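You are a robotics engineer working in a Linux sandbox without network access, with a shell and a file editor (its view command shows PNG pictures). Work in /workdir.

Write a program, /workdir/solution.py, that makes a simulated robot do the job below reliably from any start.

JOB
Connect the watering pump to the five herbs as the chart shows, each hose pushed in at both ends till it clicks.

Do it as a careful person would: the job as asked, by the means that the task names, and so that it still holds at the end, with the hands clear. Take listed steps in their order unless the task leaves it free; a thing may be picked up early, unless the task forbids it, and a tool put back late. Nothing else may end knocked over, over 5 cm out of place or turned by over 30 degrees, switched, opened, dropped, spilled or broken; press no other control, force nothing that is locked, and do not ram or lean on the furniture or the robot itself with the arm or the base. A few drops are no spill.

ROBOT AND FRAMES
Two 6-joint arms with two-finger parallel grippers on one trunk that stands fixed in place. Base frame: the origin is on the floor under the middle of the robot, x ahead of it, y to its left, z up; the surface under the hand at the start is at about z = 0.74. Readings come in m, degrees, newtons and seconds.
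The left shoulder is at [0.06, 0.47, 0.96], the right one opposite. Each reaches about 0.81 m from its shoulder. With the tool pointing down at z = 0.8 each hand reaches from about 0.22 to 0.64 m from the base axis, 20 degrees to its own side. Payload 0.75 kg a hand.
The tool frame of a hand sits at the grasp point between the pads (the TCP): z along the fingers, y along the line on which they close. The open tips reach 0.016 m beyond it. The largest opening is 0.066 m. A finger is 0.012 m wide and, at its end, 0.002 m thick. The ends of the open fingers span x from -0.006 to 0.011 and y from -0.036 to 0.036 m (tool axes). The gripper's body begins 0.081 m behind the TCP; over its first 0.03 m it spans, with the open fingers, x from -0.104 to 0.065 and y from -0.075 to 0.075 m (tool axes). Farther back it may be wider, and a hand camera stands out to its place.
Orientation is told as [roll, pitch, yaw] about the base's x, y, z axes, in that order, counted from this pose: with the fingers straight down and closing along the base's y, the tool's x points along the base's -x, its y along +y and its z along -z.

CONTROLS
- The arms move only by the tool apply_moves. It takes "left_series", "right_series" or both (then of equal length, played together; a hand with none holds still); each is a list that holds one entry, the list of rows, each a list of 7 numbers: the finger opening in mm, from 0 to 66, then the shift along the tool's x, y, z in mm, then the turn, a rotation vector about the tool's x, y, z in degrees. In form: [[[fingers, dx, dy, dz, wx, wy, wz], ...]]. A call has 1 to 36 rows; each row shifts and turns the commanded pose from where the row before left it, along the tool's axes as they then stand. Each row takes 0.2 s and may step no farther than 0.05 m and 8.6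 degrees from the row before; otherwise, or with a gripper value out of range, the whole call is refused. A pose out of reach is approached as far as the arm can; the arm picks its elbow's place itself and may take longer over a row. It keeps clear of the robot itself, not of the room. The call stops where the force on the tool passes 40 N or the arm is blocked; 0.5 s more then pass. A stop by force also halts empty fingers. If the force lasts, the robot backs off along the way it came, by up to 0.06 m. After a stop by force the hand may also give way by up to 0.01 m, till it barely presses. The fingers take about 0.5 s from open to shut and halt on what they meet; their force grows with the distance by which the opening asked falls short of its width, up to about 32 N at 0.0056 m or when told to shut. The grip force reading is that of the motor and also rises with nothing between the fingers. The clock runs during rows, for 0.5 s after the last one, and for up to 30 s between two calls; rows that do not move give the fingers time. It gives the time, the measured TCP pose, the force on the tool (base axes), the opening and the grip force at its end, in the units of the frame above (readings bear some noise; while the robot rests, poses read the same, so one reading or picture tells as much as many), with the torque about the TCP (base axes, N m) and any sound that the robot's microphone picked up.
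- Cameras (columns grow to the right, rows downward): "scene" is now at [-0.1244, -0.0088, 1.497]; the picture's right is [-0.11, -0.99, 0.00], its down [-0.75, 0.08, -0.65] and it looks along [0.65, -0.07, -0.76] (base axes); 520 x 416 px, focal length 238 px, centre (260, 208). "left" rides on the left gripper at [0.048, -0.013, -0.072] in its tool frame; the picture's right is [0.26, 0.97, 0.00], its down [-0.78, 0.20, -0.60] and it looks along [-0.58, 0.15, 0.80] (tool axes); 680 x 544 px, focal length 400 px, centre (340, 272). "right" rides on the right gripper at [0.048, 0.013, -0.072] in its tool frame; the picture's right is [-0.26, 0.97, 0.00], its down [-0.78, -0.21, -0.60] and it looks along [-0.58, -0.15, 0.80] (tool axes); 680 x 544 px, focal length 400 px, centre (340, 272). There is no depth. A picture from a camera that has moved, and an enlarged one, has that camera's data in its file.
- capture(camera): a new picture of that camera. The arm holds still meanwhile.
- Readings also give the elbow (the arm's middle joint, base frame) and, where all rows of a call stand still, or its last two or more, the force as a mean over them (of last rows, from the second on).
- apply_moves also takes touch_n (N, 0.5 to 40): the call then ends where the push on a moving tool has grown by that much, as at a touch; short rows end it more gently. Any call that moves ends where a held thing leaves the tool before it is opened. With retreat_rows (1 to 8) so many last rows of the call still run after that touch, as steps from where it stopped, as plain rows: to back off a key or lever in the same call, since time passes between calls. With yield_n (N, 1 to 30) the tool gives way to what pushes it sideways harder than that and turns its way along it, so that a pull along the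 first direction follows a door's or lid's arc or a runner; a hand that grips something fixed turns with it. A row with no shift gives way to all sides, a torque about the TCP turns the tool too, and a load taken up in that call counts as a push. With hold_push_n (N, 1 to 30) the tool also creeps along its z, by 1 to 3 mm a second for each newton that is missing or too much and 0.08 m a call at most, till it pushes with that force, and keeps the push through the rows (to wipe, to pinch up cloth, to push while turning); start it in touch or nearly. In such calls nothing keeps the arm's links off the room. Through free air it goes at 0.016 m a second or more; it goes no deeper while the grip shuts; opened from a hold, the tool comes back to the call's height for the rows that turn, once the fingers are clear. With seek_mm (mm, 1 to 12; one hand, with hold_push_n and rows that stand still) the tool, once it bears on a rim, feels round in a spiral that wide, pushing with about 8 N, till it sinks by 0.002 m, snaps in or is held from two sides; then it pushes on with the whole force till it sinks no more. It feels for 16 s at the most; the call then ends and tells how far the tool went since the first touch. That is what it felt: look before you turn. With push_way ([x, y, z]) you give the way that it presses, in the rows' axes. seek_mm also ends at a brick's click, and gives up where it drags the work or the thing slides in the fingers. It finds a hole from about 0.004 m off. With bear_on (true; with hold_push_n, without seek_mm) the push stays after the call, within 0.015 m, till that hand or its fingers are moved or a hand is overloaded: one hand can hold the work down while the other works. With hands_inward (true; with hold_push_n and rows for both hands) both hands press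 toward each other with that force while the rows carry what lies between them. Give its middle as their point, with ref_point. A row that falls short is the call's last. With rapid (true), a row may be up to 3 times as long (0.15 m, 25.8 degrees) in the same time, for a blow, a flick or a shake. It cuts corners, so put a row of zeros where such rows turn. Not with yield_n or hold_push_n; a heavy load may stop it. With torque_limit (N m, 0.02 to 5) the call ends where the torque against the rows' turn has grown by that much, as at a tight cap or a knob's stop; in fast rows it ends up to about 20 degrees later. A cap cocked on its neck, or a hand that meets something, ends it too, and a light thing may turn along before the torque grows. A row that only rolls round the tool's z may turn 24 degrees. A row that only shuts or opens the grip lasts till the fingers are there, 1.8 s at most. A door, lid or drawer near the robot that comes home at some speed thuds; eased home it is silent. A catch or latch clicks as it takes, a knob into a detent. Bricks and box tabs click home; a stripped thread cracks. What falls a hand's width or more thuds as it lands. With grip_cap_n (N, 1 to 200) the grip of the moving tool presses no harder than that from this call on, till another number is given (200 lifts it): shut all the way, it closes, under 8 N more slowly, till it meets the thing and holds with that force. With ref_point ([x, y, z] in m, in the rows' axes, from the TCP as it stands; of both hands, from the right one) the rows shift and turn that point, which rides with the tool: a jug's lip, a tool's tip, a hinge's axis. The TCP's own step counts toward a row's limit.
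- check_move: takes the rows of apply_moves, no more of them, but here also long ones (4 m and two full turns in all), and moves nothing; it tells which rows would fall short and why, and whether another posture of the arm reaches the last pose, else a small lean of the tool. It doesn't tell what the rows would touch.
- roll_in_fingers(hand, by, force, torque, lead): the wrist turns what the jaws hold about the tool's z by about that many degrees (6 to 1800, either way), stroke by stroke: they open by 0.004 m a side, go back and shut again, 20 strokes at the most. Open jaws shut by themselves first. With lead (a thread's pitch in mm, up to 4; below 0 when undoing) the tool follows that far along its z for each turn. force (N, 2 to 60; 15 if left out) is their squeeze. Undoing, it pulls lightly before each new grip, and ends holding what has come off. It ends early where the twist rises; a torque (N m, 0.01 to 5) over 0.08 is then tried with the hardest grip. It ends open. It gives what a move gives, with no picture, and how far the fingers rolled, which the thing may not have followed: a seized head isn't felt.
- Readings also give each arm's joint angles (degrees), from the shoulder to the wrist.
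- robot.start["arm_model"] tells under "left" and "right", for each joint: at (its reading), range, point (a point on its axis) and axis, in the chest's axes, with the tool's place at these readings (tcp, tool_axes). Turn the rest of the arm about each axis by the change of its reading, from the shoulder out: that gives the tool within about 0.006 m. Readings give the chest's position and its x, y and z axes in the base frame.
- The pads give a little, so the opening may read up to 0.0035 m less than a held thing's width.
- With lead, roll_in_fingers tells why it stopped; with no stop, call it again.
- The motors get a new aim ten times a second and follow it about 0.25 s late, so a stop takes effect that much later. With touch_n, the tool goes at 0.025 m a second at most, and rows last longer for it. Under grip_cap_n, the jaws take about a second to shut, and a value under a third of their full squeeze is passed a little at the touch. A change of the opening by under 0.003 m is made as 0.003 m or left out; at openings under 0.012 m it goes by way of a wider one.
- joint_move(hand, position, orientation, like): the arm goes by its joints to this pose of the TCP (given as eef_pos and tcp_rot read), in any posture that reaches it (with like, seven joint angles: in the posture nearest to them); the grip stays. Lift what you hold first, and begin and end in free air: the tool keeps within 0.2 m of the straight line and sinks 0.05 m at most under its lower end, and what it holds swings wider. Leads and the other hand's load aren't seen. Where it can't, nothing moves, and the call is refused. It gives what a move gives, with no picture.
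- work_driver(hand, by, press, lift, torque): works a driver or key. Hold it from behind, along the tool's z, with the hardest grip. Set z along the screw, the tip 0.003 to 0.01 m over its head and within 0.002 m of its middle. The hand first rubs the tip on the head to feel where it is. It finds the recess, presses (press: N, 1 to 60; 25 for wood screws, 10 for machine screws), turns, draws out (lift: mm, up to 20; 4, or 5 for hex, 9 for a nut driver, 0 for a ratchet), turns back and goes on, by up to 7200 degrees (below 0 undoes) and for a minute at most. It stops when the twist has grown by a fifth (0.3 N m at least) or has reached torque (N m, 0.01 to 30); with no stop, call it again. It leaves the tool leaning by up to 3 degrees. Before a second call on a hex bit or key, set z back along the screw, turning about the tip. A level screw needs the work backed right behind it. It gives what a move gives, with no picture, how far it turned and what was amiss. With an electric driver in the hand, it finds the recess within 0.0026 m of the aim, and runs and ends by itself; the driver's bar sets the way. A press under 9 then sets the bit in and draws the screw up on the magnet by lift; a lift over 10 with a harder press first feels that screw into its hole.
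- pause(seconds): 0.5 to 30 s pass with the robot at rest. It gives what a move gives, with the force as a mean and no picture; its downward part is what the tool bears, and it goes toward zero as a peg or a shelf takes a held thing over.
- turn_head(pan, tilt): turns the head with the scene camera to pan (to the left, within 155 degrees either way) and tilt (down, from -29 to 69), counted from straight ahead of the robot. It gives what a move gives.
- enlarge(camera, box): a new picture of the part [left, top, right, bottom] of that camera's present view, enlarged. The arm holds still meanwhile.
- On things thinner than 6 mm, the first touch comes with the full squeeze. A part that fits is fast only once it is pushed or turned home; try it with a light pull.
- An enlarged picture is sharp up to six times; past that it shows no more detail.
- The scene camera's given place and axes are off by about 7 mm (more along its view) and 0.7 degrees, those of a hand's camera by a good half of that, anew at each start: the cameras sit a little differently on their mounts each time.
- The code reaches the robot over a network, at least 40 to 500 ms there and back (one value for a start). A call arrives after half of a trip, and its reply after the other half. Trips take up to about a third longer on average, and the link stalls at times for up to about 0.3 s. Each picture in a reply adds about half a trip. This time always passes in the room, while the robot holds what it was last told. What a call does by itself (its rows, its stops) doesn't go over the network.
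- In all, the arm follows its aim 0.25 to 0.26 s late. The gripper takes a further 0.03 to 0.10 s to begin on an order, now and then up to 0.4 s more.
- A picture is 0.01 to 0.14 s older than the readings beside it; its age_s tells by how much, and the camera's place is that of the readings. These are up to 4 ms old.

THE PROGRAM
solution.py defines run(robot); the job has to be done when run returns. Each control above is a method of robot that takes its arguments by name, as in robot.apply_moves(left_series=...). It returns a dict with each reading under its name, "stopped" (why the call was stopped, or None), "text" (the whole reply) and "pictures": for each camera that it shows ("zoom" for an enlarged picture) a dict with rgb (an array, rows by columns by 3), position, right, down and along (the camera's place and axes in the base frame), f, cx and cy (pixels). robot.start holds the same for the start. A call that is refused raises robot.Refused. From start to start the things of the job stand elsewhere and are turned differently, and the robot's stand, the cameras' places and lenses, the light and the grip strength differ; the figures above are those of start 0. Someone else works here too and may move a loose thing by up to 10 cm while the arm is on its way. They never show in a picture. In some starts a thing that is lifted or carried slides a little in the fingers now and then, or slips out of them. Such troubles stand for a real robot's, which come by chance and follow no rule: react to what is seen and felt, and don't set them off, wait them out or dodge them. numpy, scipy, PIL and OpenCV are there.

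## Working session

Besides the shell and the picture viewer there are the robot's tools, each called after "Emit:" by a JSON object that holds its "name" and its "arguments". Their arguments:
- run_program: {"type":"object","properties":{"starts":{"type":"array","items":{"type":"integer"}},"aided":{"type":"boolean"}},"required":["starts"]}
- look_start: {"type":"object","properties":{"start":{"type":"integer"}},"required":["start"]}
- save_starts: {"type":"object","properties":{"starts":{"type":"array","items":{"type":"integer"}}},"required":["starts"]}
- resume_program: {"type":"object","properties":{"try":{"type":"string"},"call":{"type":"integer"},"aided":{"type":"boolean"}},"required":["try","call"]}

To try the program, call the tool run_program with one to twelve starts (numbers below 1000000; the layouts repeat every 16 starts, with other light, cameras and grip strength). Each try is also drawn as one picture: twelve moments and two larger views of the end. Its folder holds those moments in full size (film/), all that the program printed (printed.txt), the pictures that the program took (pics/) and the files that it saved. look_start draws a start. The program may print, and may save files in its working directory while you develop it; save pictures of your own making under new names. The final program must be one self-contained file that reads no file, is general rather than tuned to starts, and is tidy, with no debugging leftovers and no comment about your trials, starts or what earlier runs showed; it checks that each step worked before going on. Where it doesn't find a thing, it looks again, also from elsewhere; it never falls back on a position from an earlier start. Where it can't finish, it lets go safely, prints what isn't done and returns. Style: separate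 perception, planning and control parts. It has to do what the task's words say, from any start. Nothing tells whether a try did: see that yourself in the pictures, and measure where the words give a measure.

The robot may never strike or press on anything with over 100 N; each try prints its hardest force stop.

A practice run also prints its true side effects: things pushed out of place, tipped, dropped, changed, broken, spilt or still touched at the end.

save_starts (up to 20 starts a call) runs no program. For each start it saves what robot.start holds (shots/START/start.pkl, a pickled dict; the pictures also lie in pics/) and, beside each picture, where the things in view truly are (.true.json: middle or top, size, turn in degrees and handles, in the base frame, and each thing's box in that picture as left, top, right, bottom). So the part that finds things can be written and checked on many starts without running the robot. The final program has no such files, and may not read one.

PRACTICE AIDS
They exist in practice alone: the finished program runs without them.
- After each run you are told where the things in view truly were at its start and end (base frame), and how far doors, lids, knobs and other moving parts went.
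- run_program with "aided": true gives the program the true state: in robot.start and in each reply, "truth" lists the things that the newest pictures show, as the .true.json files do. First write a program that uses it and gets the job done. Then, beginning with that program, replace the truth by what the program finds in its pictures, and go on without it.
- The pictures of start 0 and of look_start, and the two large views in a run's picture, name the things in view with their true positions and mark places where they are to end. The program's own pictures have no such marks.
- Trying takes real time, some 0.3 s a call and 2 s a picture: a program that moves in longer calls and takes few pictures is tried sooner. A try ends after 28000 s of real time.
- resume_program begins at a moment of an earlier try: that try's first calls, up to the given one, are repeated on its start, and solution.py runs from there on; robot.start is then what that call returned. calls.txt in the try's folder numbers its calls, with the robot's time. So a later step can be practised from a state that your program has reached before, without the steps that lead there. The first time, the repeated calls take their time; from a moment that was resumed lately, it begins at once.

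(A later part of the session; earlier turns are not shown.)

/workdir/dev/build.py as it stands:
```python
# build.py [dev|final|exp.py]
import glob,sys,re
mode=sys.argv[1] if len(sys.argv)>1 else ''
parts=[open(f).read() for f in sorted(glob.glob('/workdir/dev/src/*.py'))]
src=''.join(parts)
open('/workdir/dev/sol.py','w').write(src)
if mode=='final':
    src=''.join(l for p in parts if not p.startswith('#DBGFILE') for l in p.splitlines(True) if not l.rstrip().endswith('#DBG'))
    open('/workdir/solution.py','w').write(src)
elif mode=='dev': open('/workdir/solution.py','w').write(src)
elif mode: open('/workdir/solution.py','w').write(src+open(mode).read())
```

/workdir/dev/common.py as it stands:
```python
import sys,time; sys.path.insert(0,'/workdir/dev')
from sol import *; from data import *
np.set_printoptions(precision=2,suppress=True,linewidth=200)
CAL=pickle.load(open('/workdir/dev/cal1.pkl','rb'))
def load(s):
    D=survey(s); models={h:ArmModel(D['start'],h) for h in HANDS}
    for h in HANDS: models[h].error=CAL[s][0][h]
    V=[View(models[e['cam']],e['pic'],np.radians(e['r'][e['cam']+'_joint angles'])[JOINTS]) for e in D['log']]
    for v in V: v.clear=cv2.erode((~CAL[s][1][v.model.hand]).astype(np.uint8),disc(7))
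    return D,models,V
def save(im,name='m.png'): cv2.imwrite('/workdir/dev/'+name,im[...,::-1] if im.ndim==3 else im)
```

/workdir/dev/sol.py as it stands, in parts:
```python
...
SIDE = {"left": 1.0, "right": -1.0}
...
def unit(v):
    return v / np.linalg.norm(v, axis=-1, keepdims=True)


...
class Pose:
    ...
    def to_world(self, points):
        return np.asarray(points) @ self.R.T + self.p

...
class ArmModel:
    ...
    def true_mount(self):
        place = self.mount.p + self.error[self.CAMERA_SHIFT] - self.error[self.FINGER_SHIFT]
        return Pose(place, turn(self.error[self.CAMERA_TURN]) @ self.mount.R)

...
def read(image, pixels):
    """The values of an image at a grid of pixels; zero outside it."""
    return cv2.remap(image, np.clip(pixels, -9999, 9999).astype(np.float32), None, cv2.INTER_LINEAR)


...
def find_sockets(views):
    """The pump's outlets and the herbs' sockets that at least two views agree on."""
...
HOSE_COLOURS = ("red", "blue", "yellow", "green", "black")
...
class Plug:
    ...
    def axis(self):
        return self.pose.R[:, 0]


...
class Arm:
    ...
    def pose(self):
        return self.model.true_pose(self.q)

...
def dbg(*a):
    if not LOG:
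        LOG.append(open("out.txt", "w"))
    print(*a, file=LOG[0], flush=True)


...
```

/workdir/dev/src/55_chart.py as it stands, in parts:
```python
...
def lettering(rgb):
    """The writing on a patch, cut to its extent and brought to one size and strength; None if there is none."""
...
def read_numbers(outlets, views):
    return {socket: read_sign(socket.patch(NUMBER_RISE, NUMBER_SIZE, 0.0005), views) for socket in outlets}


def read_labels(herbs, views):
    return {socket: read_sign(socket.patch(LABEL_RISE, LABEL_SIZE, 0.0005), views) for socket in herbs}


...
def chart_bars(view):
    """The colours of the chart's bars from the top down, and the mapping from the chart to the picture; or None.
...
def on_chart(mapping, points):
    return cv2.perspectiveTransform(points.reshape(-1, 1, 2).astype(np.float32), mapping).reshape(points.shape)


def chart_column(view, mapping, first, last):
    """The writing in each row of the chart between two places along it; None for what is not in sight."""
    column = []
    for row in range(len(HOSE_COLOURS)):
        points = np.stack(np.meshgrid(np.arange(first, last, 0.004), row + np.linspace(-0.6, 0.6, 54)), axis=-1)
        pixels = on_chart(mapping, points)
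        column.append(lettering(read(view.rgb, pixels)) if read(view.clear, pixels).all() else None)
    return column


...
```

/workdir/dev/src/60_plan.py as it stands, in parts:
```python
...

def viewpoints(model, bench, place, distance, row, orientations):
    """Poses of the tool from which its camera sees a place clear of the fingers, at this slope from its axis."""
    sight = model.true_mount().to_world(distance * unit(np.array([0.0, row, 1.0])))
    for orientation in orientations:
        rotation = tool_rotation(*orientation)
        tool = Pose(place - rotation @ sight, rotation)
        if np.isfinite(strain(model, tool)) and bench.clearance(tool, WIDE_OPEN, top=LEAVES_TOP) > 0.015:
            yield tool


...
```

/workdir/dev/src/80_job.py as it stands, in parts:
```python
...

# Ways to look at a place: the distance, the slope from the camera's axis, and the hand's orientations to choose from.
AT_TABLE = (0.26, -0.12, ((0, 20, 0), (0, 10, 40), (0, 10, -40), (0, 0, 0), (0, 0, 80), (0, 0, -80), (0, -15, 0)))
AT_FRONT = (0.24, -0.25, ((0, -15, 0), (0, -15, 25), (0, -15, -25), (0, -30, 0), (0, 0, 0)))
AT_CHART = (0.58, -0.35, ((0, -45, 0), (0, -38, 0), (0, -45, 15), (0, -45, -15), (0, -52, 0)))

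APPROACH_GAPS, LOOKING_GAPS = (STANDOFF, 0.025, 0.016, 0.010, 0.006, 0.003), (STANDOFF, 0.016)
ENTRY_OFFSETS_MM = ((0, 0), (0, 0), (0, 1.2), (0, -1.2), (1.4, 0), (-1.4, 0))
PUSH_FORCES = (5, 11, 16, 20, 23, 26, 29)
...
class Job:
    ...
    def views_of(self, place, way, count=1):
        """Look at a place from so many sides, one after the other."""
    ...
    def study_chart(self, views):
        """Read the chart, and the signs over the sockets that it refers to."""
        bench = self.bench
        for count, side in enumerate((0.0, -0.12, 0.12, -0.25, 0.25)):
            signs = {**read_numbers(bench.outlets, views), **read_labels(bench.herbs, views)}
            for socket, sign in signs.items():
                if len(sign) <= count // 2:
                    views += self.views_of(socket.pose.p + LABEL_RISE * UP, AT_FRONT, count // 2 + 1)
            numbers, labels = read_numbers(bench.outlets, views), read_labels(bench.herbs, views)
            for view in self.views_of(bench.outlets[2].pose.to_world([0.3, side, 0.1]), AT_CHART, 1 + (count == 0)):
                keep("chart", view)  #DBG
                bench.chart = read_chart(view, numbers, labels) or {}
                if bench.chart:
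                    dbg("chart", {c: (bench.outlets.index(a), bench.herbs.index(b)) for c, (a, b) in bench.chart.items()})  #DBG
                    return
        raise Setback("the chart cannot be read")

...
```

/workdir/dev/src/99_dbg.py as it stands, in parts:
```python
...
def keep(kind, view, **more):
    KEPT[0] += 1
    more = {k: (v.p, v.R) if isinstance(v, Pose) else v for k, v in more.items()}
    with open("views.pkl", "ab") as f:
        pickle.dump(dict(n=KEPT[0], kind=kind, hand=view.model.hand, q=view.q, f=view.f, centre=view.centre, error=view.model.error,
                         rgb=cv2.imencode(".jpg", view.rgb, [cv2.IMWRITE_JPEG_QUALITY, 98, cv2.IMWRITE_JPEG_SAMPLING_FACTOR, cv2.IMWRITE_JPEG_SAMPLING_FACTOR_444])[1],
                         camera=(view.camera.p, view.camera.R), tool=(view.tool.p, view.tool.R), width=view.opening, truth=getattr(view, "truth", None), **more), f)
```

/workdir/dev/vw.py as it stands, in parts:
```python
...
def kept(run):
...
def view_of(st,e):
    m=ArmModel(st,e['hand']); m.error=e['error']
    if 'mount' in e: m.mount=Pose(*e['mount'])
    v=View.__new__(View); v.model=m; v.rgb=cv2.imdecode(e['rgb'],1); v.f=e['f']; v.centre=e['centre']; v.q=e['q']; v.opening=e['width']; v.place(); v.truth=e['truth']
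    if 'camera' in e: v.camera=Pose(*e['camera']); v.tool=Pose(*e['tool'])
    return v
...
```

View /workdir/dev/m.png

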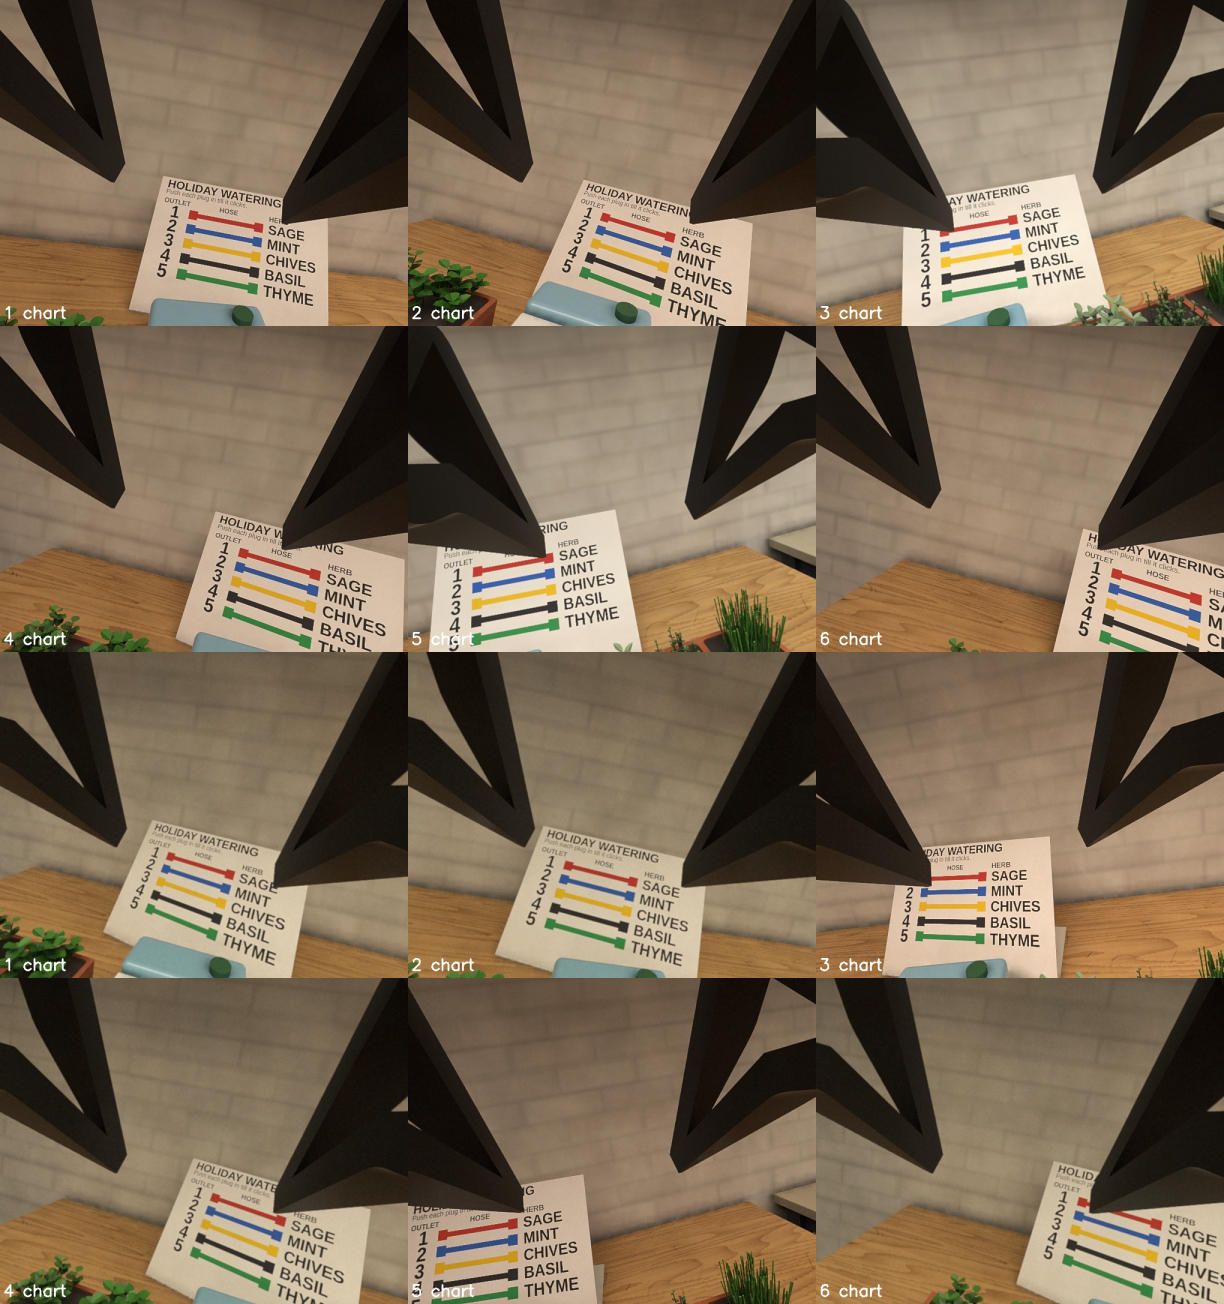

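```bash
cd /workdir/dev && cp -r src src_bak2 && python - <<'E'
import re
p='src/55_chart.py'; s=open(p).read()
i=s.index('def chart_column'); 
s=s[:i]+'''def chart_cell(view, mapping, row, span):
    """The writing in a row of the chart between two places along it; None if that is not in sight."""
    points = np.stack(np.meshgrid(np.arange(*span, 0.004), row + np.linspace(-0.6, 0.6, 54)), axis=-1)
    pixels = on_chart(mapping, points)
    return lettering(read(view.rgb, pixels)) if read(view.clear, pixels).all() else None


def chart_column(views, span):
    """For each hose colour, the writing in its row of the chart as each view gives it that shows it."""
    column = {colour: [] for colour in HOSE_COLOURS}
    for view in views:
        colours, mapping = chart_bars(view) or ((), None)
        for row, colour in enumerate(colours):
            writing = chart_cell(view, mapping, row, span)
            column[colour] += [] if writing is None else [writing]
    return column


def match_signs(column, signs):
    """For each row of a column, the socket whose sign says the same; None unless that is plain for all."""
    likeness = np.array([[max((a @ b for a, b in itertools.product(cell, sign)), default=0.0)
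                          for sign in signs.values()] for cell in column.values()])
    dbg("likeness", np.round(100 * likeness).astype(int).tolist())  #DBG
    rows, best = linear_sum_assignment(-likeness)
    plain = (likeness.argmax(axis=1) == best).all() and likeness[rows, best].min() > 0.65
    return [list(signs)[index] for index in best] if plain else None


def read_chart(views, numbers, labels):
    """For each hose colour its outlet and its herb's socket, given their signs; empty if the views do not tell."""
    outlets = match_signs(chart_column(views, (-0.36, -0.06)), numbers)
    herbs = match_signs(chart_column(views, (1.03, 1.8)), labels)
    return dict(zip(HOSE_COLOURS, zip(outlets, herbs))) if outlets and herbs else {}
'''
open(p,'w').write(s)
p='src/60_plan.py'; s=open(p).read()
s=s.replace('''def viewpoints(model, bench, place, distance, row, orientations):
    """Poses of the tool from which its camera sees a place clear of the fingers, at this slope from its axis."""
    sight = model.true_mount().to_world(distance * unit(np.array([0.0, row, 1.0])))''','''def viewpoints(model, bench, place, distance, slopes, orientations):
    """Poses of the tool from which its camera sees a place clear of the fingers, at these slopes from its axis."""
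    sight = model.true_mount().to_world(distance * unit(np.array([SIDE[model.hand] * slopes[0], slopes[1], 1.0])))''')
open(p,'w').write(s)
p='src/80_job.py'; s=open(p).read()
s=s.replace("AT_TABLE = (0.26, -0.12,","AT_TABLE = (0.26, (0, -0.12),").replace("AT_FRONT = (0.24, -0.25,","AT_FRONT = (0.24, (0, -0.25),").replace("AT_CHART = (0.58, -0.35,","AT_CHART = (0.58, (0.25, -0.33),")
s=s.replace("the slope from the camera's axis","the slopes from the camera's axis")
s=s.replace('''        bench = self.bench
        for count, side in enumerate((0.0, -0.12, 0.12, -0.25, 0.25)):''','''        bench, charts = self.bench, []
        for count, (side, rise) in enumerate(CHART_PLACES):''')
s=s.replace('''            for view in self.views_of(bench.outlets[2].pose.to_world([0.3, side, 0.1]), AT_CHART, 1 + (count == 0)):
                keep("chart", view)  #DBG
                bench.chart = read_chart(view, numbers, labels) or {}
''','''            for view in self.views_of(bench.outlets[2].pose.to_world([0.3, side, rise]), AT_CHART, 1 + (count == 0)):
                keep("chart", view)  #DBG
                charts.append(view)
                bench.chart = read_chart(charts, numbers, labels)
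''')
s=s.replace('''
APPROACH_GAPS,''','''# Where to look for the chart behind the pump: so far to the left and so far over its middle outlet.
CHART_PLACES = ((0.0, 0.09), (-0.08, 0.07), (0.08, 0.07), (0.0, 0.14), (-0.25, 0.09), (0.25, 0.09))

APPROACH_GAPS,''')
open(p,'w').write(s)
E
python build.py && cat > t30.py <<'E'
from vw import *
for run in ('022_start0','022_start4'):
    st,K=kept(run); s=int(run.split('start')[1])
    D,models,V=load(s)
    outlets,herbs=find_sockets(V)
    numbers,labels=read_numbers(outlets,V),read_labels(herbs,V)
    C=[view_of(st,e) for e in K.values() if e['kind']=='chart']
    for n in range(1,len(C)+1):
        ch=read_chart(C[:n],numbers,labels)
        print(run,n,{c:(outlets.index(a),herbs.index(b)) for c,(a,b) in ch.items()})
        if ch: break
E
python t30.py
```

```text
    likeness [[100, 31, 15, -3, -8], [32, 99, 59, -4, 1], [9, 61, 98, 11, 43], [-3, 4, 49, -3, 98], [-1, -5, 17, 98, -9]]
    likeness [[0, 0, 0, 0, 0], [98, 8, 3, -3, 10], [5, 2, 8, 14, 92], [-2, -3, -6, 97, 17], [7, 99, 52, -10, -3]]
022_start0 1 {}
    likeness [[100, 31, 15, -3, -8], [32, 99, 59, -4, 1], [11, 62, 98, 16, 43], [0, 4, 50, -3, 98], [-1, -5, 17, 99, -9]]
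    likeness [[0, 51, 98, -11, 7], [99, 8, 3, -3, 11], [5, 2, 8, 15, 93], [-2, -3, -6, 97, 17], [7, 99, 53, -9, -3]]
022_start0 2 {'red': (0, 2), 'blue': (1, 0), 'yellow': (2, 4), 'green': (4, 3), 'black': (3, 1)}
    likeness [[98, 22, 11, -1, -1], [27, 99, 61, -7, 7], [17, 58, 98, 28, 47], [-1, 2, 49, 1, 98], [17, -7, 18, 98, 0]]
    likeness [[0, 0, 0, 0, 0], [99, 8, 2, -6, 8], [11, -3, 7, 16, 97], [7, 0, -4, 98, 13], [8, 96, 50, -3, 0]]
022_start4 1 {}
    likeness [[100, 23, 11, -1, -1], [27, 99, 61, -5, 7], [17, 59, 98, 28, 47], [-1, 2, 49, 1, 98], [17, -5, 22, 99, 0]]
    likeness [[0, 0, 0, 0, 0], [99, 12, 4, -3, 8], [11, -2, 7, 16, 97], [8, 0, -4, 98, 13], [8, 96, 51, -3, 1]]
022_start4 2 {}
    likeness [[100, 23, 11, -1, -1], [27, 99, 61, -5, 7], [17, 59, 98, 28, 47], [-1, 2, 49, 1, 98], [17, -5, 22, 99, 0]]
    likeness [[0, 0, 0, 0, 0], [99, 12, 4, -3, 8], [11, -2, 7, 16, 97], [8, 0, -4, 98, 13], [8, 96, 51, -3, 1]]
022_start4 3 {}
    likeness [[100, 23, 11, -1, -1], [27, 99, 61, -4, 7], [17, 59, 98, 28, 48], [-1, 2, 49, 1, 98], [17, -5, 22, 99, 1]]
    likeness [[1, 50, 97, -7, 7], [99, 12, 4, -3, 8], [11, -2, 7, 16, 97], [8, 0, -4, 98, 13], [8, 96, 51, -3, 1]]
022_start4 4 {'red': (0, 2), 'blue': (1, 0), 'yellow': (2, 4), 'green': (4, 3), 'black': (3, 1)}
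```

```bash
cd /workdir/dev && python lg.py 022_start1 | cut -c1-260 | head -70; python lg.py 022_start13 | cut -c1-260
```

```text
 calibration 0.46 sockets 5 5
 chart {'red': (0, 2), 'blue': (1, 0), 'yellow': (2, 4), 'black': (3, 1), 'green': (4, 3)}
L PLAN t96.1 black y12 (463,-296) r 27/10 F grip 0.015 x 3.2 z 12.9 tilt 27.0 roll 16 cost 1.7 e[5.6 0.3 0.6] S129.1 snap p 11 [10.3 0.1 0.4] h(4.3 11.7 27.4 q0.53 #9) DONE black t 136.3
L L PLAN t146.0 black y243 (484,363) l 27/-18 F grip 0.0157 x 4.6 z 13.7 tilt 27.0 roll 0 cost 0.0 e[6.1 -0.2 0] S178.6 snap p 16 [12.4 -0 -0.1] h(1.9 15.6 27.7 q0.27 #16) DONE black t 185.4
L PLAN t189.5 yellow y48 (418,350) l 27/0 F grip 0.0147 x 4.0 z 9.3 tilt 27.0 roll -8 cost 0.5 e[3.9 -0.4 -0.1] p 23 [10.6 -0.6 -0.2] S224.6 snap STOP time: 224.6 h(3.9 10.3 26.8 q0.32 #22) SETBACK the left arm stopped: stopped in row 3 (left hand): the arm wa
STOP time: 228.1 STOP time: 231.6 IS yellow [-1.5 1 0] q 0.69 grip 0.0154 x 3.1 z 10.4 tilt 27.0 p 23 [12.1 -0.3 -0.2] STOP time: 250.6 h(2.4 11.0 27.9 q0.25 #26) SETBACK the left arm stopped: stopped in row 3 (left hand): the arm was blocked; the commanded po
STOP time: 254.2 STOP time: 257.7 STOP time: 258.7  SETBACK the left arm stopped: stopped in row 3 (left hand): the force on the tool passed its limit at 47 N (the readings are from 
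STOP time: 262.2 STOP time: 265.7 STOP time: 266.6  SETBACK the left arm stopped: stopped in row 2 (left hand): the force on the tool passed its limit at 47 N (the readings are from 
STOP time: 270.1 STOP time: 273.6 STOP time: 274.6  SETBACK the left arm stopped: stopped in row 2 (left hand): the force on the tool passed its limit at 50 N (the readings are from 
L L L L L L L PLAN t309.8 yellow y48 (366,-206) r 27/0 F grip 0.0147 x 3.4 z 11.8 tilt 27.0 roll 24 cost 4.0 STOP time: 335.3 h(4.0 10.8 27.1 q0.34 #38) SETBACK the right arm stopped: stopped in row 4 (right hand): the arm was blocked; the commanded pose is no
 laid [409 5.3 752.7]
L PLAN t360.1 yellow y-347 (425,-24) r 27/0 F grip 0.0147 x 4.4 z 12.3 tilt 27.0 roll -8 cost 1.2 e[5.1 0.2 0] S390.0 snap p 11 [10.8 0.1 -0.1] h(6.0 10.8 28.3 q0.33 #44) DONE yellow t 396.6
L PLAN t401.0 blue y84 (270,-375) r 25/0 F grip 0.0147 x 2.9 z 11.0 tilt 25.0 roll -32 cost inf h(3.6 10.6 25.3 q0.41 #48) laid [329.2 -101.6 748.3]
L PLAN t434.9 blue y84 (318,-117) l 27/0 F grip 0.015 x 4.4 z 11.6 tilt 27.0 roll 0 cost 0.3 e[5.8 -0.2 -0.1] S464.2 snap p 11 [11.5 -0.3 -0.1] h(4.7 10.6 28.7 q0.38 #54) DONE blue t 471.2
L PLAN t476.7 blue y343 (446,6) l 27/0 F grip 0.015 x 5.2 z 11.6 tilt 27.0 roll 8 cost 1.0 STOP time: 493.2 h(6.0 10.5 24.1 q0.34 #58) SETBACK the left arm stopped: stopped in row 13 (left hand): the force on the tool passed its limit at 40 N (the readings are
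 laid [406.2 217.8 754]
L PLAN t510.7 blue y343 (416,175) l 27/0 F grip 0.0157 x 4.1 z 9.6 tilt 27.0 roll 8 cost 1.1 e[5.5 0.1 0.3] S542.3 snap p 23 [12 0.2 -0] h(4.3 9.3 29.4 q0.28 #64) DONE blue t 549.3
L PLAN t555.2 red y-147 (439,-270) r 27/10 F grip 0.0154 x 3.4 z 13.2 tilt 27.0 roll 0 cost 0.0 e[5.1 0.6 0.4] S591.0 snap p 20 [11.6 0.6 -1.1] h(2.6 12.9 26.6 q0.38 #70) DONE red t 597.8
L PLAN t605.9 red y120 (298,128) l 27/0 F grip 0.0147 x 3.8 z 10.5 tilt 27.0 roll 0 cost 0.1 e[5.5 -0.1 -0.4] S642.2 snap p 16 [11.8 -0.1 -0.4] h(3.7 10.6 27.7 q0.42 #76) DONE red t 649.2
L PLAN t653.7 green y-24 (263,346) l 27/0 F grip 0.0147 x 1.9 z 12.0 tilt 27.0 roll -16 cost 2.0 e[4.7 -0.1 -0.2] S686.2 snap p 16 [11.3 -0.3 -0.3] h(2.5 11.8 27.4 q0.41 #82) DONE green t 692.9
L PLAN t700.8 green y-247 (331,-286) r 27/0 F grip 0.0147 x 3.1 z 10.8 tilt 27.0 roll 0 cost 0.5 e[5 0.6 0.4] S730.8 snap p 16 [10.2 0.5 0.2] h(4.4 9.9 27.3 q0.41 #88) DONE green t 737.8
IS blue [0 0 0] q 0.85 IS black [0.5 -1 0] q 0.61 IS red [0 -1 0] q 0.95 IS blue [0.5 0 0] q 0.93 IS black [2.5 -1 0] q 0.66 IS green [0 1 0] q 0.89 IS red [-0.5 -1 0] q 0.61 IS green [0.5 0 0] q 0.98 IS yellow [-1.5 2 0] q 0.79 IS yellow [-2 1 0] q 0.68 grip 
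STOP time: 778.8 STOP time: 782.3 L L L L L L L L L L L L L L L L L L L L L L L L L L L L L L L L L L L L L L L L L L L L L L L L L L L L L L L  SETBACK no loose yellow plug is in sight
 laid [280.1 -424.9 749.2]
L L L L L L L L L L L L L L L L L L L L L L L L L L L L L L L L L L L L L L L L L L L L L L L L L L L L L L L L  SETBACK no loose yellow plug is in sight
L L L L L L L L L L L L L L L L L L L L L L L L L L L L L L L L L L L L L L L L L L L L L L L L L L L L L L L L  SETBACK no loose yellow plug is in sight
L L L L L L L L L L L L L L L L L L L L L L L L L L L L L L L L L L L L L L L L L L L L L L L L L L L L L L L L  SETBACK no loose yellow plug is in sight
L L L L L L L L L L L L L L L L L L L L L L L L L L L L L L L L L L L L L L L L L L L L L L L L L L L L L L L L  SETBACK no loose yellow plug is in sight
IS blue [0 0 0] q 0.87 IS black [0 -1 0] q 0.62 IS red [0 -1 0] q 0.88 IS blue [0 1 0] q 0.97 IS black [1 -1 0] q 0.70 IS green [-0.5 1 0] q 0.97 IS red [-1 0 0] q 0.53 IS green [0 0 0] q 0.97 IS yellow [-1.5 2 0] q 0.80 L L L L L L L L L L L L L L L L L L L L
L L L L L L L L L L L L L L L L L L L L L L L L L L L L L L L L L L L L L L L L L L L L L L L L L L L L L L L L  SETBACK no loose yellow plug is in sight
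L L L L L L L L L L L L L L L L L L L L L L L L L L L L L L L L L L L L L L L L L L L L L L L L L L L L L L L L  SETBACK no loose yellow plug is in sight
L L L L L L L L L L L L L L L L L L L L L L L L L L L L L L L L L L L L L L L L L L L L L L L L L L L L L L L L  SETBACK no loose yellow plug is in sight
L L L L L L L L L L L L L L L L L L L L L L L L L L L L L L L L L L L L L L L L L L L L L L L L L L L L L L L L  SETBACK no loose yellow plug is in sight
L L L L L L L L L L L L L L L L L L L L L L L L L L L L L L L L L L L L L L L L L L L L L L L L L L L L L L L L  SETBACK no loose yellow plug is in sight
IS blue [0 0 0] q 0.93 IS black [0 -1 0] q 0.65 IS red [0 0 0] q 0.90 IS blue [0 1 0] q 0.94 IS black [1 -1 0] q 0.72 IS green [-0.5 1 0] q 0.98 IS red [-0.5 0 0] q 0.60 IS green [0 0 0] q 0.98 IS yellow [-1.5 2 0] q 0.80  END 2576.4 1

 calibration 0.45 sockets 5 5
 chart {'red': (0, 2), 'blue': (1, 0), 'yellow': (2, 4), 'black': (3, 1), 'green': (4, 3)}
L PLAN t91.2 black y-141 (376,-441) r 27/0 F grip 0.0148 x 4.5 z 14.5 tilt 27.0 roll 0 cost 0.0 e[4.4 0 -0.3] S127.9 snap p 16 [13.1 0.2 -0.4] h(4.3 14.3 26.6 q0.44 #7) DONE black t 135.3
L PLAN t143.3 black y88 (469,230) l -12/-32 T checks1 grip 0.0155 x 5.0 z 15.5 tilt 168.0 roll 0 cost 0.0 h(5.0 16.7 167.4 q0.31 #11) laid [354.4 125.3 749.1]
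L PLAN t178.5 black y88 (363,137) l 27/0 F grip 0.0155 x 4.0 z 11.2 tilt 27.0 roll 0 cost 0.1 e[4.5 0.3 -0.2] S211.0 snap p 20 [13.1 -0.3 -0.8] h(4.2 10.8 28.6 q0.37 #17) DONE black t 218.3
L PLAN t223.2 green y-177 (410,183) l 25/0 F grip 0.0148 x 3.0 z 10.5 tilt 25.0 roll -32 cost inf h(3.5 11.0 25.3 q0.42 #21) laid [354.7 73 751.9]
L PLAN t256.4 green y-177 (344,113) r 27/0 F grip 0.0148 x 4.2 z 11.3 tilt 27.0 roll 0 cost 0.1 e[5.5 0 -0.3] S291.6 snap p 20 [12.7 -0.2 -0.3] h(4.2 10.7 27.4 q0.38 #27) DONE green t 299.1
L PLAN t303.8 green y-401 (264,-359) r 27/-10 F grip 0.0151 x 3.9 z 12.3 tilt 27.0 roll -16 cost 0.9 e[5.1 0.1 -0.5] S341.2 snap p 20 [12.5 -0.2 -0.9] h(4.0 12.3 27.1 q0.31 #33) DONE green t 348.7
L PLAN t355.3 red y-33 (284,247) l 27/0 F grip 0.0148 x 3.7 z 10.7 tilt 27.0 roll -16 cost 1.3 e[4.4 -0.3 -0.7] S390.2 snap p 16 [12.6 -0.6 -1.1] h(3.9 11.0 27.3 q0.43 #39) DONE red t 397.6
L PLAN t405.4 red y-301 (383,-368) r 27/0 F grip 0.0151 x 3.4 z 10.6 tilt 27.0 roll -8 cost 0.2 e[5.3 0.2 -0.4] S440.8 snap p 20 [12.3 0.1 -0.3] h(2.4 10.8 27.0 q0.31 #45) DONE red t 448.0
L PLAN t459.2 yellow y-105 (206,33) r 22/18 F grip 0.0158 x 4.5 z 14.2 tilt 22.0 roll 0 cost 0.0 e[6.4 -0.3 -0.1] S497.9 snap p 16 [11.9 -0.6 -0.3] h(4.3 14.8 23.7 q0.23 #51) DONE yellow t 505.2
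L PLAN t510.5 yellow y-501 (285,-547) r 27/0 F grip 0.0148 x 3.4 z 11.6 tilt 27.0 roll 16 cost 1.4 e[4.9 0.8 -0.5] S550.9 snap p 20 [12.4 1 -0.3] h(3.6 11.8 27.1 q0.26 #57) DONE yellow t 558.3
L PLAN t563.3 blue y-69 (202,-468) r 12/-22 F checks1 grip 0.0115 x 4.6 z 21.5 tilt 12.0  SETBACK the fingers did not close on the blue plug alone
STOP time: 579.8 L PLAN t594.5 blue y-69 (200,-469) None checks8  SETBACK the blue plug cannot be reached
L PLAN t602.1 blue y-69 (199,-468) None checks8  SETBACK the blue plug cannot be reached
L PLAN t609.9 blue y-69 (200,-468) None checks8  SETBACK the blue plug cannot be reached
L PLAN t617.5 blue y-69 (199,-469) None checks8  SETBACK the blue plug cannot be reached
L PLAN t625.1 blue y-69 (199,-469) None checks8  SETBACK the blue plug cannot be reached
L PLAN t636.2 blue y188 (195,85) l 12/32 F grip 0.0151 x 3.6 z 15.2 tilt 12.0 roll 0 cost 2.1 h(3.9 16.1 11.2 q0.29 #70) laid [280.7 123.6 749.6]
L PLAN t668.7 blue y188 (279,124) l 27/0 F grip 0.0148 x 3.2 z 10.6 tilt 27.0 roll 0 cost 0.0 e[3.4 -0.4 -0.5] S703.8 snap p 20 [11.9 -0.6 -0.8] h(3.0 11.4 27.4 q0.37 #76) DONE blue t 711.2
IS blue [0.5 0 0] q 1.00 IS black [0.5 -1 0] q 0.71 IS red [0 1 0] q 0.88 IS yellow [-1.5 0 0] q 0.59 IS black [-0.5 0 0] q 0.68 IS green [1.5 0 0] q 0.94 IS red [-0.5 0 0] q 0.72 IS green [1.5 0 0] q 0.76 IS yellow [1 -2 0] q 0.86 L PLAN t727.8 blue y-69 (231
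 laid [355 -75.3 748.4]
IS blue [4 0 0] q 0.00 IS blue [4 2 0] q 0.00 IS blue [4 3 0] q 0.00 L PLAN t794.4 blue y-69 (353,-88) r 27/0 F grip 0.0148 x 4.1 z 11.3 tilt 27.0 roll 0 cost 0.2 e[3.9 -0.5 -0.2] S828.3 snap p 23 [13.1 -0.7 -0.4] h(4.4 11.1 29.0 q0.35 #103) DONE blue t 836.5
IS blue [0.5 0 0] q 0.99 IS black [1 -1 0] q 0.70 IS red [0 0 0] q 0.83 IS blue [0.5 0 0] q 0.91 IS yellow [-1 0 0] q 0.55 IS black [0.5 0 0] q 0.66 IS green [1 0 0] q 0.74 IS red [-0.5 0 0] q 0.81 IS green [1 0 0] q 0.86 IS yellow [0.5 -1 0] q 0.75  END 859.0
```

```bash
cd /workdir/runs/022_start13 && ls && grep -n "5[67][0-9]\.[0-9]" calls.txt | head -20 | cut -c1-200; grep -n -A14 "^STOP" out.txt | cut -c1-400 | head -30; grep "^check" out.txt | cut -c1-330 | sort | uniq -c | sort -rn | head -8; grep -rh "short" /workdir/runs/*/out.txt /workdir/runs/*/printed.txt 2>/dev/null | cut -c1-250 | sed 's/[0-9]\+/N/g' | sort | uniq -c | sort -rn | head
```

```text
calls.txt
film
film.png
out.txt
pics
printed.txt
solution.py
views.pkl
392:392 561.2 s apply_moves
393:393 561.4 s capture
394:394 563.3 s apply_moves
395:395 563.5 s check_move
396:396 563.8 s check_move
397:397 567.5 s apply_moves
398:398 567.7 s capture
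399:399 569.5 s apply_moves
400:400 569.7 s capture
401:401 571.1 s apply_moves
402:402 572.4 s apply_moves
403:403 573.3 s apply_moves
404:404 574.2 s apply_moves
405:405 575.8 s apply_moves
406:406 576.7 s apply_moves
407:407 578.4 s apply_moves
408:408 578.6 s capture
409:409 579.8 s apply_moves
255:STOP time: 579.8
256-left_eef_pos: [0.2928, 0.4302, 1.0221]
257-left_tcp_rot: [1.6, 1.7, -1.0]
258-left_wrist_force: [-1.0, 0.1, 0.3]
259-left_moment: [0.0, 0.0, -0.01]
260-left_grip_width: 0.0659
261-left_grasp_force: 0.2
262-left_joint angles: [10.8, -21.5, 0.0, 119.0, -1.3, 84.5, 9.8]
263-left_elbow: [0.007, 0.4802, 1.2609]
264-right_eef_pos: [0.2143, -0.4641, 0.7698]
265-right_tcp_rot: [-22.1, -10.5, -86.4]
266-right_wrist_force: [1.0, 0.6, 
267-locate blue [ 201.2 -468.4  748. ] [('blu', 200, -469, 0.84)]
268-check right hand would fall short: row 16 (row 16: the arm would meet the robot's body; short by 0.013 m and 0.0 degrees; no clear posture reaches the last pose from here; it does with the tool turned by [-1.0, 15.0, -2.0] degrees about the base axes)
269-check right hand would fall short: row 14 (row 14: the arm would meet the robot's body; short by 0.016 m and 0.0 degrees; no clear posture reaches the last pose from here; it does with the tool turned by [0.0, 15.0, 0.0] degrees about the base axes)
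--
394:STOP time: 769.1
395-left_eef_pos: [0.2928, 0.4308, 1.0228]
396-left_tcp_rot: [2.3, 2.1, -1.5]
397-left_wrist_force: [-0.4, 0.2, 0.5]
398-left_moment: [0.03, 0.05, 0.05]
399-left_grip_width: 0.0659
400-left_grasp_force: 0.0
401-left_joint angles: [11.2, -21.2, 0.0, 118.7, -1.9, 85.0, 9.9]
402-left_elbow: [0.0081, 0.4801, 1.2609]
403-right_eef_pos: [0.4598, -0.0616, 0.7948]
404-right_tcp_rot: [0.6, -25.1, -0.6]
405-right_wrist_force: [-0.5, -0.8,
406-SETBACK the right arm stopped: stopped in row 3 (right hand): the arm was blocked; the commanded pose is now the measured one
407-laid [355.  -75.3 748.4]
      3 check right hand would fall short: row 18 (row 18: the arm would meet the robot's body; short by 0.021 m and 0.0 degrees; no clear posture reaches the last pose from here; it does with the tool turned by [-9.0, 10.0, 6.0] degrees about the base axes)
      3 check right hand would fall short: row 14 (row 14: the arm would meet the robot's body; short by 0.016 m and 0.0 degrees; no clear posture reaches the last pose from here; it does with the tool turned by [-11.0, 10.0, 2.0] degrees about the base axes)
      2 check right hand would fall short: row 20 (row 20: the arm would meet the robot's body; short by 0.027 m and 0.0 degrees; no clear posture reaches the last pose from here; it does with the tool turned by [-8.0, 10.0, 8.0] degrees about the base axes)
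      2 check right hand would fall short: row 20 (row 20: the arm would meet the robot's body; short by 0.026 m and 0.0 degrees; no clear posture reaches the last pose from here; it does with the tool turned by [-8.0, 10.0, 8.0] degrees about the base axes)
      2 check right hand would fall short: row 18 (row 18: the arm would meet the robot's body; short by 0.01 m and 0.0 degrees; no clear posture reaches the last pose from here; it does with the tool turned by [-2.0, 14.0, -5.0] degrees about the base axes)
      2 check right hand would fall short: row 16 (row 16: the arm would meet the robot's body; short by 0.013 m and 0.0 degrees; no clear posture reaches the last pose from here; it does with the tool turned by [-1.0, 15.0, -2.0] degrees about the base axes)
      2 check right hand would fall short: row 16 (row 16: the arm would meet the robot's body; short by 0.012 m and 0.0 degrees; no clear posture reaches the last pose from here; it does with the tool turned by [-1.0, 15.0, -2.0] degrees about the base axes)
      2 check right hand would fall short: row 15 (row 15: the arm would meet the robot's body; short by 0.022 m and 0.0 degrees; no clear posture reaches the last pose from here; it does with the tool turned by [1.0, 15.0, 3.0] degrees about the base axes)
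     61 check left hand would fall short: row N (row N: the arm would meet the robot's body; short by N.N m and N.N degrees; no clear posture reaches the last pose from here; it does with the tool turned by [-N.N, N.N, N.N] degrees about the base axes)
     39 check right hand would fall short: row N (row N: the arm would meet the robot's body; short by N.N m and N.N degrees; no clear posture reaches the last pose from here; it does with the tool turned by [-N.N, N.N, -N.N] degrees about the base axes
     34 check right hand would fall short: row N (row N: the arm would meet the robot's body; short by N.N m and N.N degrees; no clear posture reaches the last pose from here; it does with the tool turned by [-N.N, N.N, N.N] degrees about the base axes)
     17 check left hand would fall short: row N (row N: the arm would meet the robot's body; short by N.N m and N.N degrees; no clear posture reaches the last pose from here; it does with the tool turned by [N.N, N.N, -N.N] degrees about the base axes)
     12 check right hand would fall short: row N (row N: the arm would meet the robot's body; short by N.N m and N.N degrees; no clear posture reaches the last pose from here; it does with the tool turned by [N.N, N.N, N.N] degrees about the base axes)
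     10 check right hand would fall short: row N (row N: the arm would meet the robot's body; short by N.N m and N.N degrees; no clear posture reaches the last pose from here; it does with the tool turned by [-N.N, N.N, N.N] degrees about the base axes
      9 check left hand would fall short: row N (row N: the arm would meet the robot's body; short by N.N m and N.N degrees; no clear posture reaches the last pose from here; it does with the tool turned by [N.N, N.N, N.N] degrees about the base axes)
      8 check left hand would fall short: row N (row N: the arm would meet the robot's body; short by N.N m and N.N degrees; no clear posture reaches the last pose from here; it does with the tool turned by [-N.N, N.N, -N.N] degrees about the base axes
      7 check left hand would fall short: row N (row N: the arm would meet the robot's body; short by N.N m and N.N degrees; no clear posture reaches the last pose from here; it does with the tool turned by [-N.N, N.N, N.N] degrees about the base axes
      6 check right hand would fall short: row N (row N: the arm would meet the robot's body; short by N.N m and N.N degrees; no clear posture reaches the last pose from here)
```

```bash
cd /workdir/dev && python vw.py 022_start1 3 0.6 55 56 57 58 59 60
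```

```text
(no output)
```

View /workdir/dev/m.png

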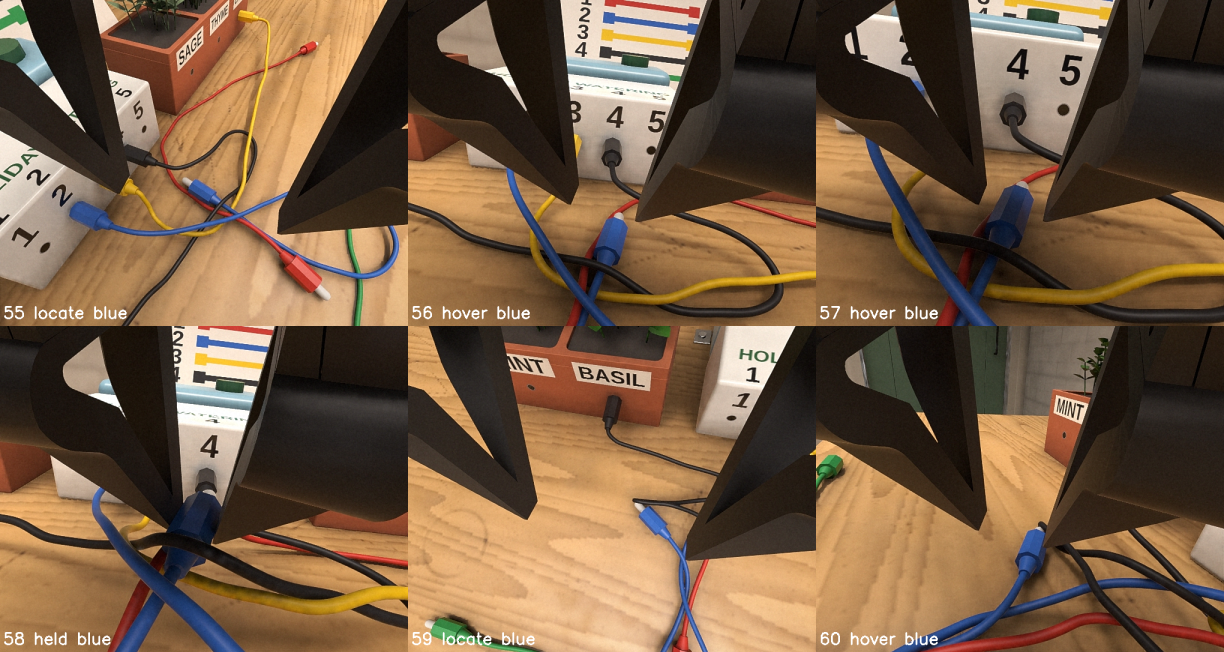

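```bash
cd /workdir/runs && grep -rh "heard" */out.txt */printed.txt 2>/dev/null | sed 's/.*heard/heard/; s/[0-9.]\+/N/g' | cut -c1-100 | sort | uniq -c | sort -rn | head; grep -h -B0 -A0 "push" 022_start1/out.txt | head -24; tail -3 022_start1/printed.txt; grep -h "SETBACK\|While" 022_start*/out.txt 022_start*/printed.txt | sed 's/[0-9.]\+/N/g' | sort | uniq -c | cut -c1-300
```

```text
     20 heard: snap
     15 heard: snap']
      1 heard: snap', 'stopped in row N (left hand): it sank and bears again, or is held from two sides; the
      1 heard: snap', 'stopped in row N (left hand): it sank and bears again, or is held from two ']
      1 heard: pop']
  push 5 [9.2 0.2 0.2] [-19.3, -15.5, 5.6]
--
  push 11 [10.3  0.1  0.4] [-15.9, -6.5, 1.9]
--
  push 5 [ 9.1 -0.2 -0.3] [-15.7, 6.1, 5.2]
  push 11 [10.8 -0.2 -0.4] [-16.4, 2.3, 1.1]
--
  push 16 [12.4 -0.  -0.1] [-17.3, 1.5, -0.5]
--
  push 5 [ 7.1 -0.6 -0.6] [-21.3, 14.5, 6.4]
  push 11 [ 7.7 -0.8 -0.6] [-24.4, 11.7, 5.1]
  push 16 [ 8.2 -0.8 -0.5] [-21.4, 6.1, 4.0]
  push 20 [ 8.6 -0.8 -0.5] [-26.4, 7.0, 2.4]
  push 23 [10.6 -0.6 -0.2] [-21.3, 1.9, -1.2]
--
  push 5 [10.8 -0.5 -0.6] [-9.6, 4.7, 2.1]
  push 11 [10.9 -0.4 -0.5] [-19.8, 9.5, 1.8]
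  push 16 [10.9 -0.4 -0.5] [-18.9, 3.0, 2.1]
  push 20 [11.2 -0.2 -0.4] [-25.0, 4.0, 1.6]
  push 23 [12.1 -0.3 -0.2] [-28.0, 6.8, -1.3]
--
  push 5 [ 8.5  0.3 -0.2] [-16.1, -2.3, 6.2]
--
  push 11 [10.8  0.1 -0.1] [-12.7, -0.6, 1.0]
Trying again: no loose yellow plug is in sight.
Trying again: no loose yellow plug is in sight.
Trying again: no loose yellow plug is in sight.
     11 SETBACK no loose yellow plug is in sight
      5 SETBACK the blue plug cannot be reached
      1 SETBACK the fingers did not close on the blue plug alone
      3 SETBACK the left arm stopped: stopped in row N (left hand): the arm was blocked; the commanded pose is now the measured one
      4 SETBACK the left arm stopped: stopped in row N (left hand): the force on the tool passed its limit at N N (the readings are from after the stop); the commanded pose is now the measured one
      2 SETBACK the right arm stopped: stopped in row N (right hand): the arm was blocked; the commanded pose is now the measured one
     10 While backing away: the left arm stopped: stopped in row N (left hand): the force on the tool passed its limit at N N (the readings are from after the stop); the commanded pose is now the measured oneN
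      1 While backing away: the right arm stopped: stopped in row N (right hand): the force on the tool passed its limit at N N (the readings are from after the stop); the commanded pose is now the measured oneN
```

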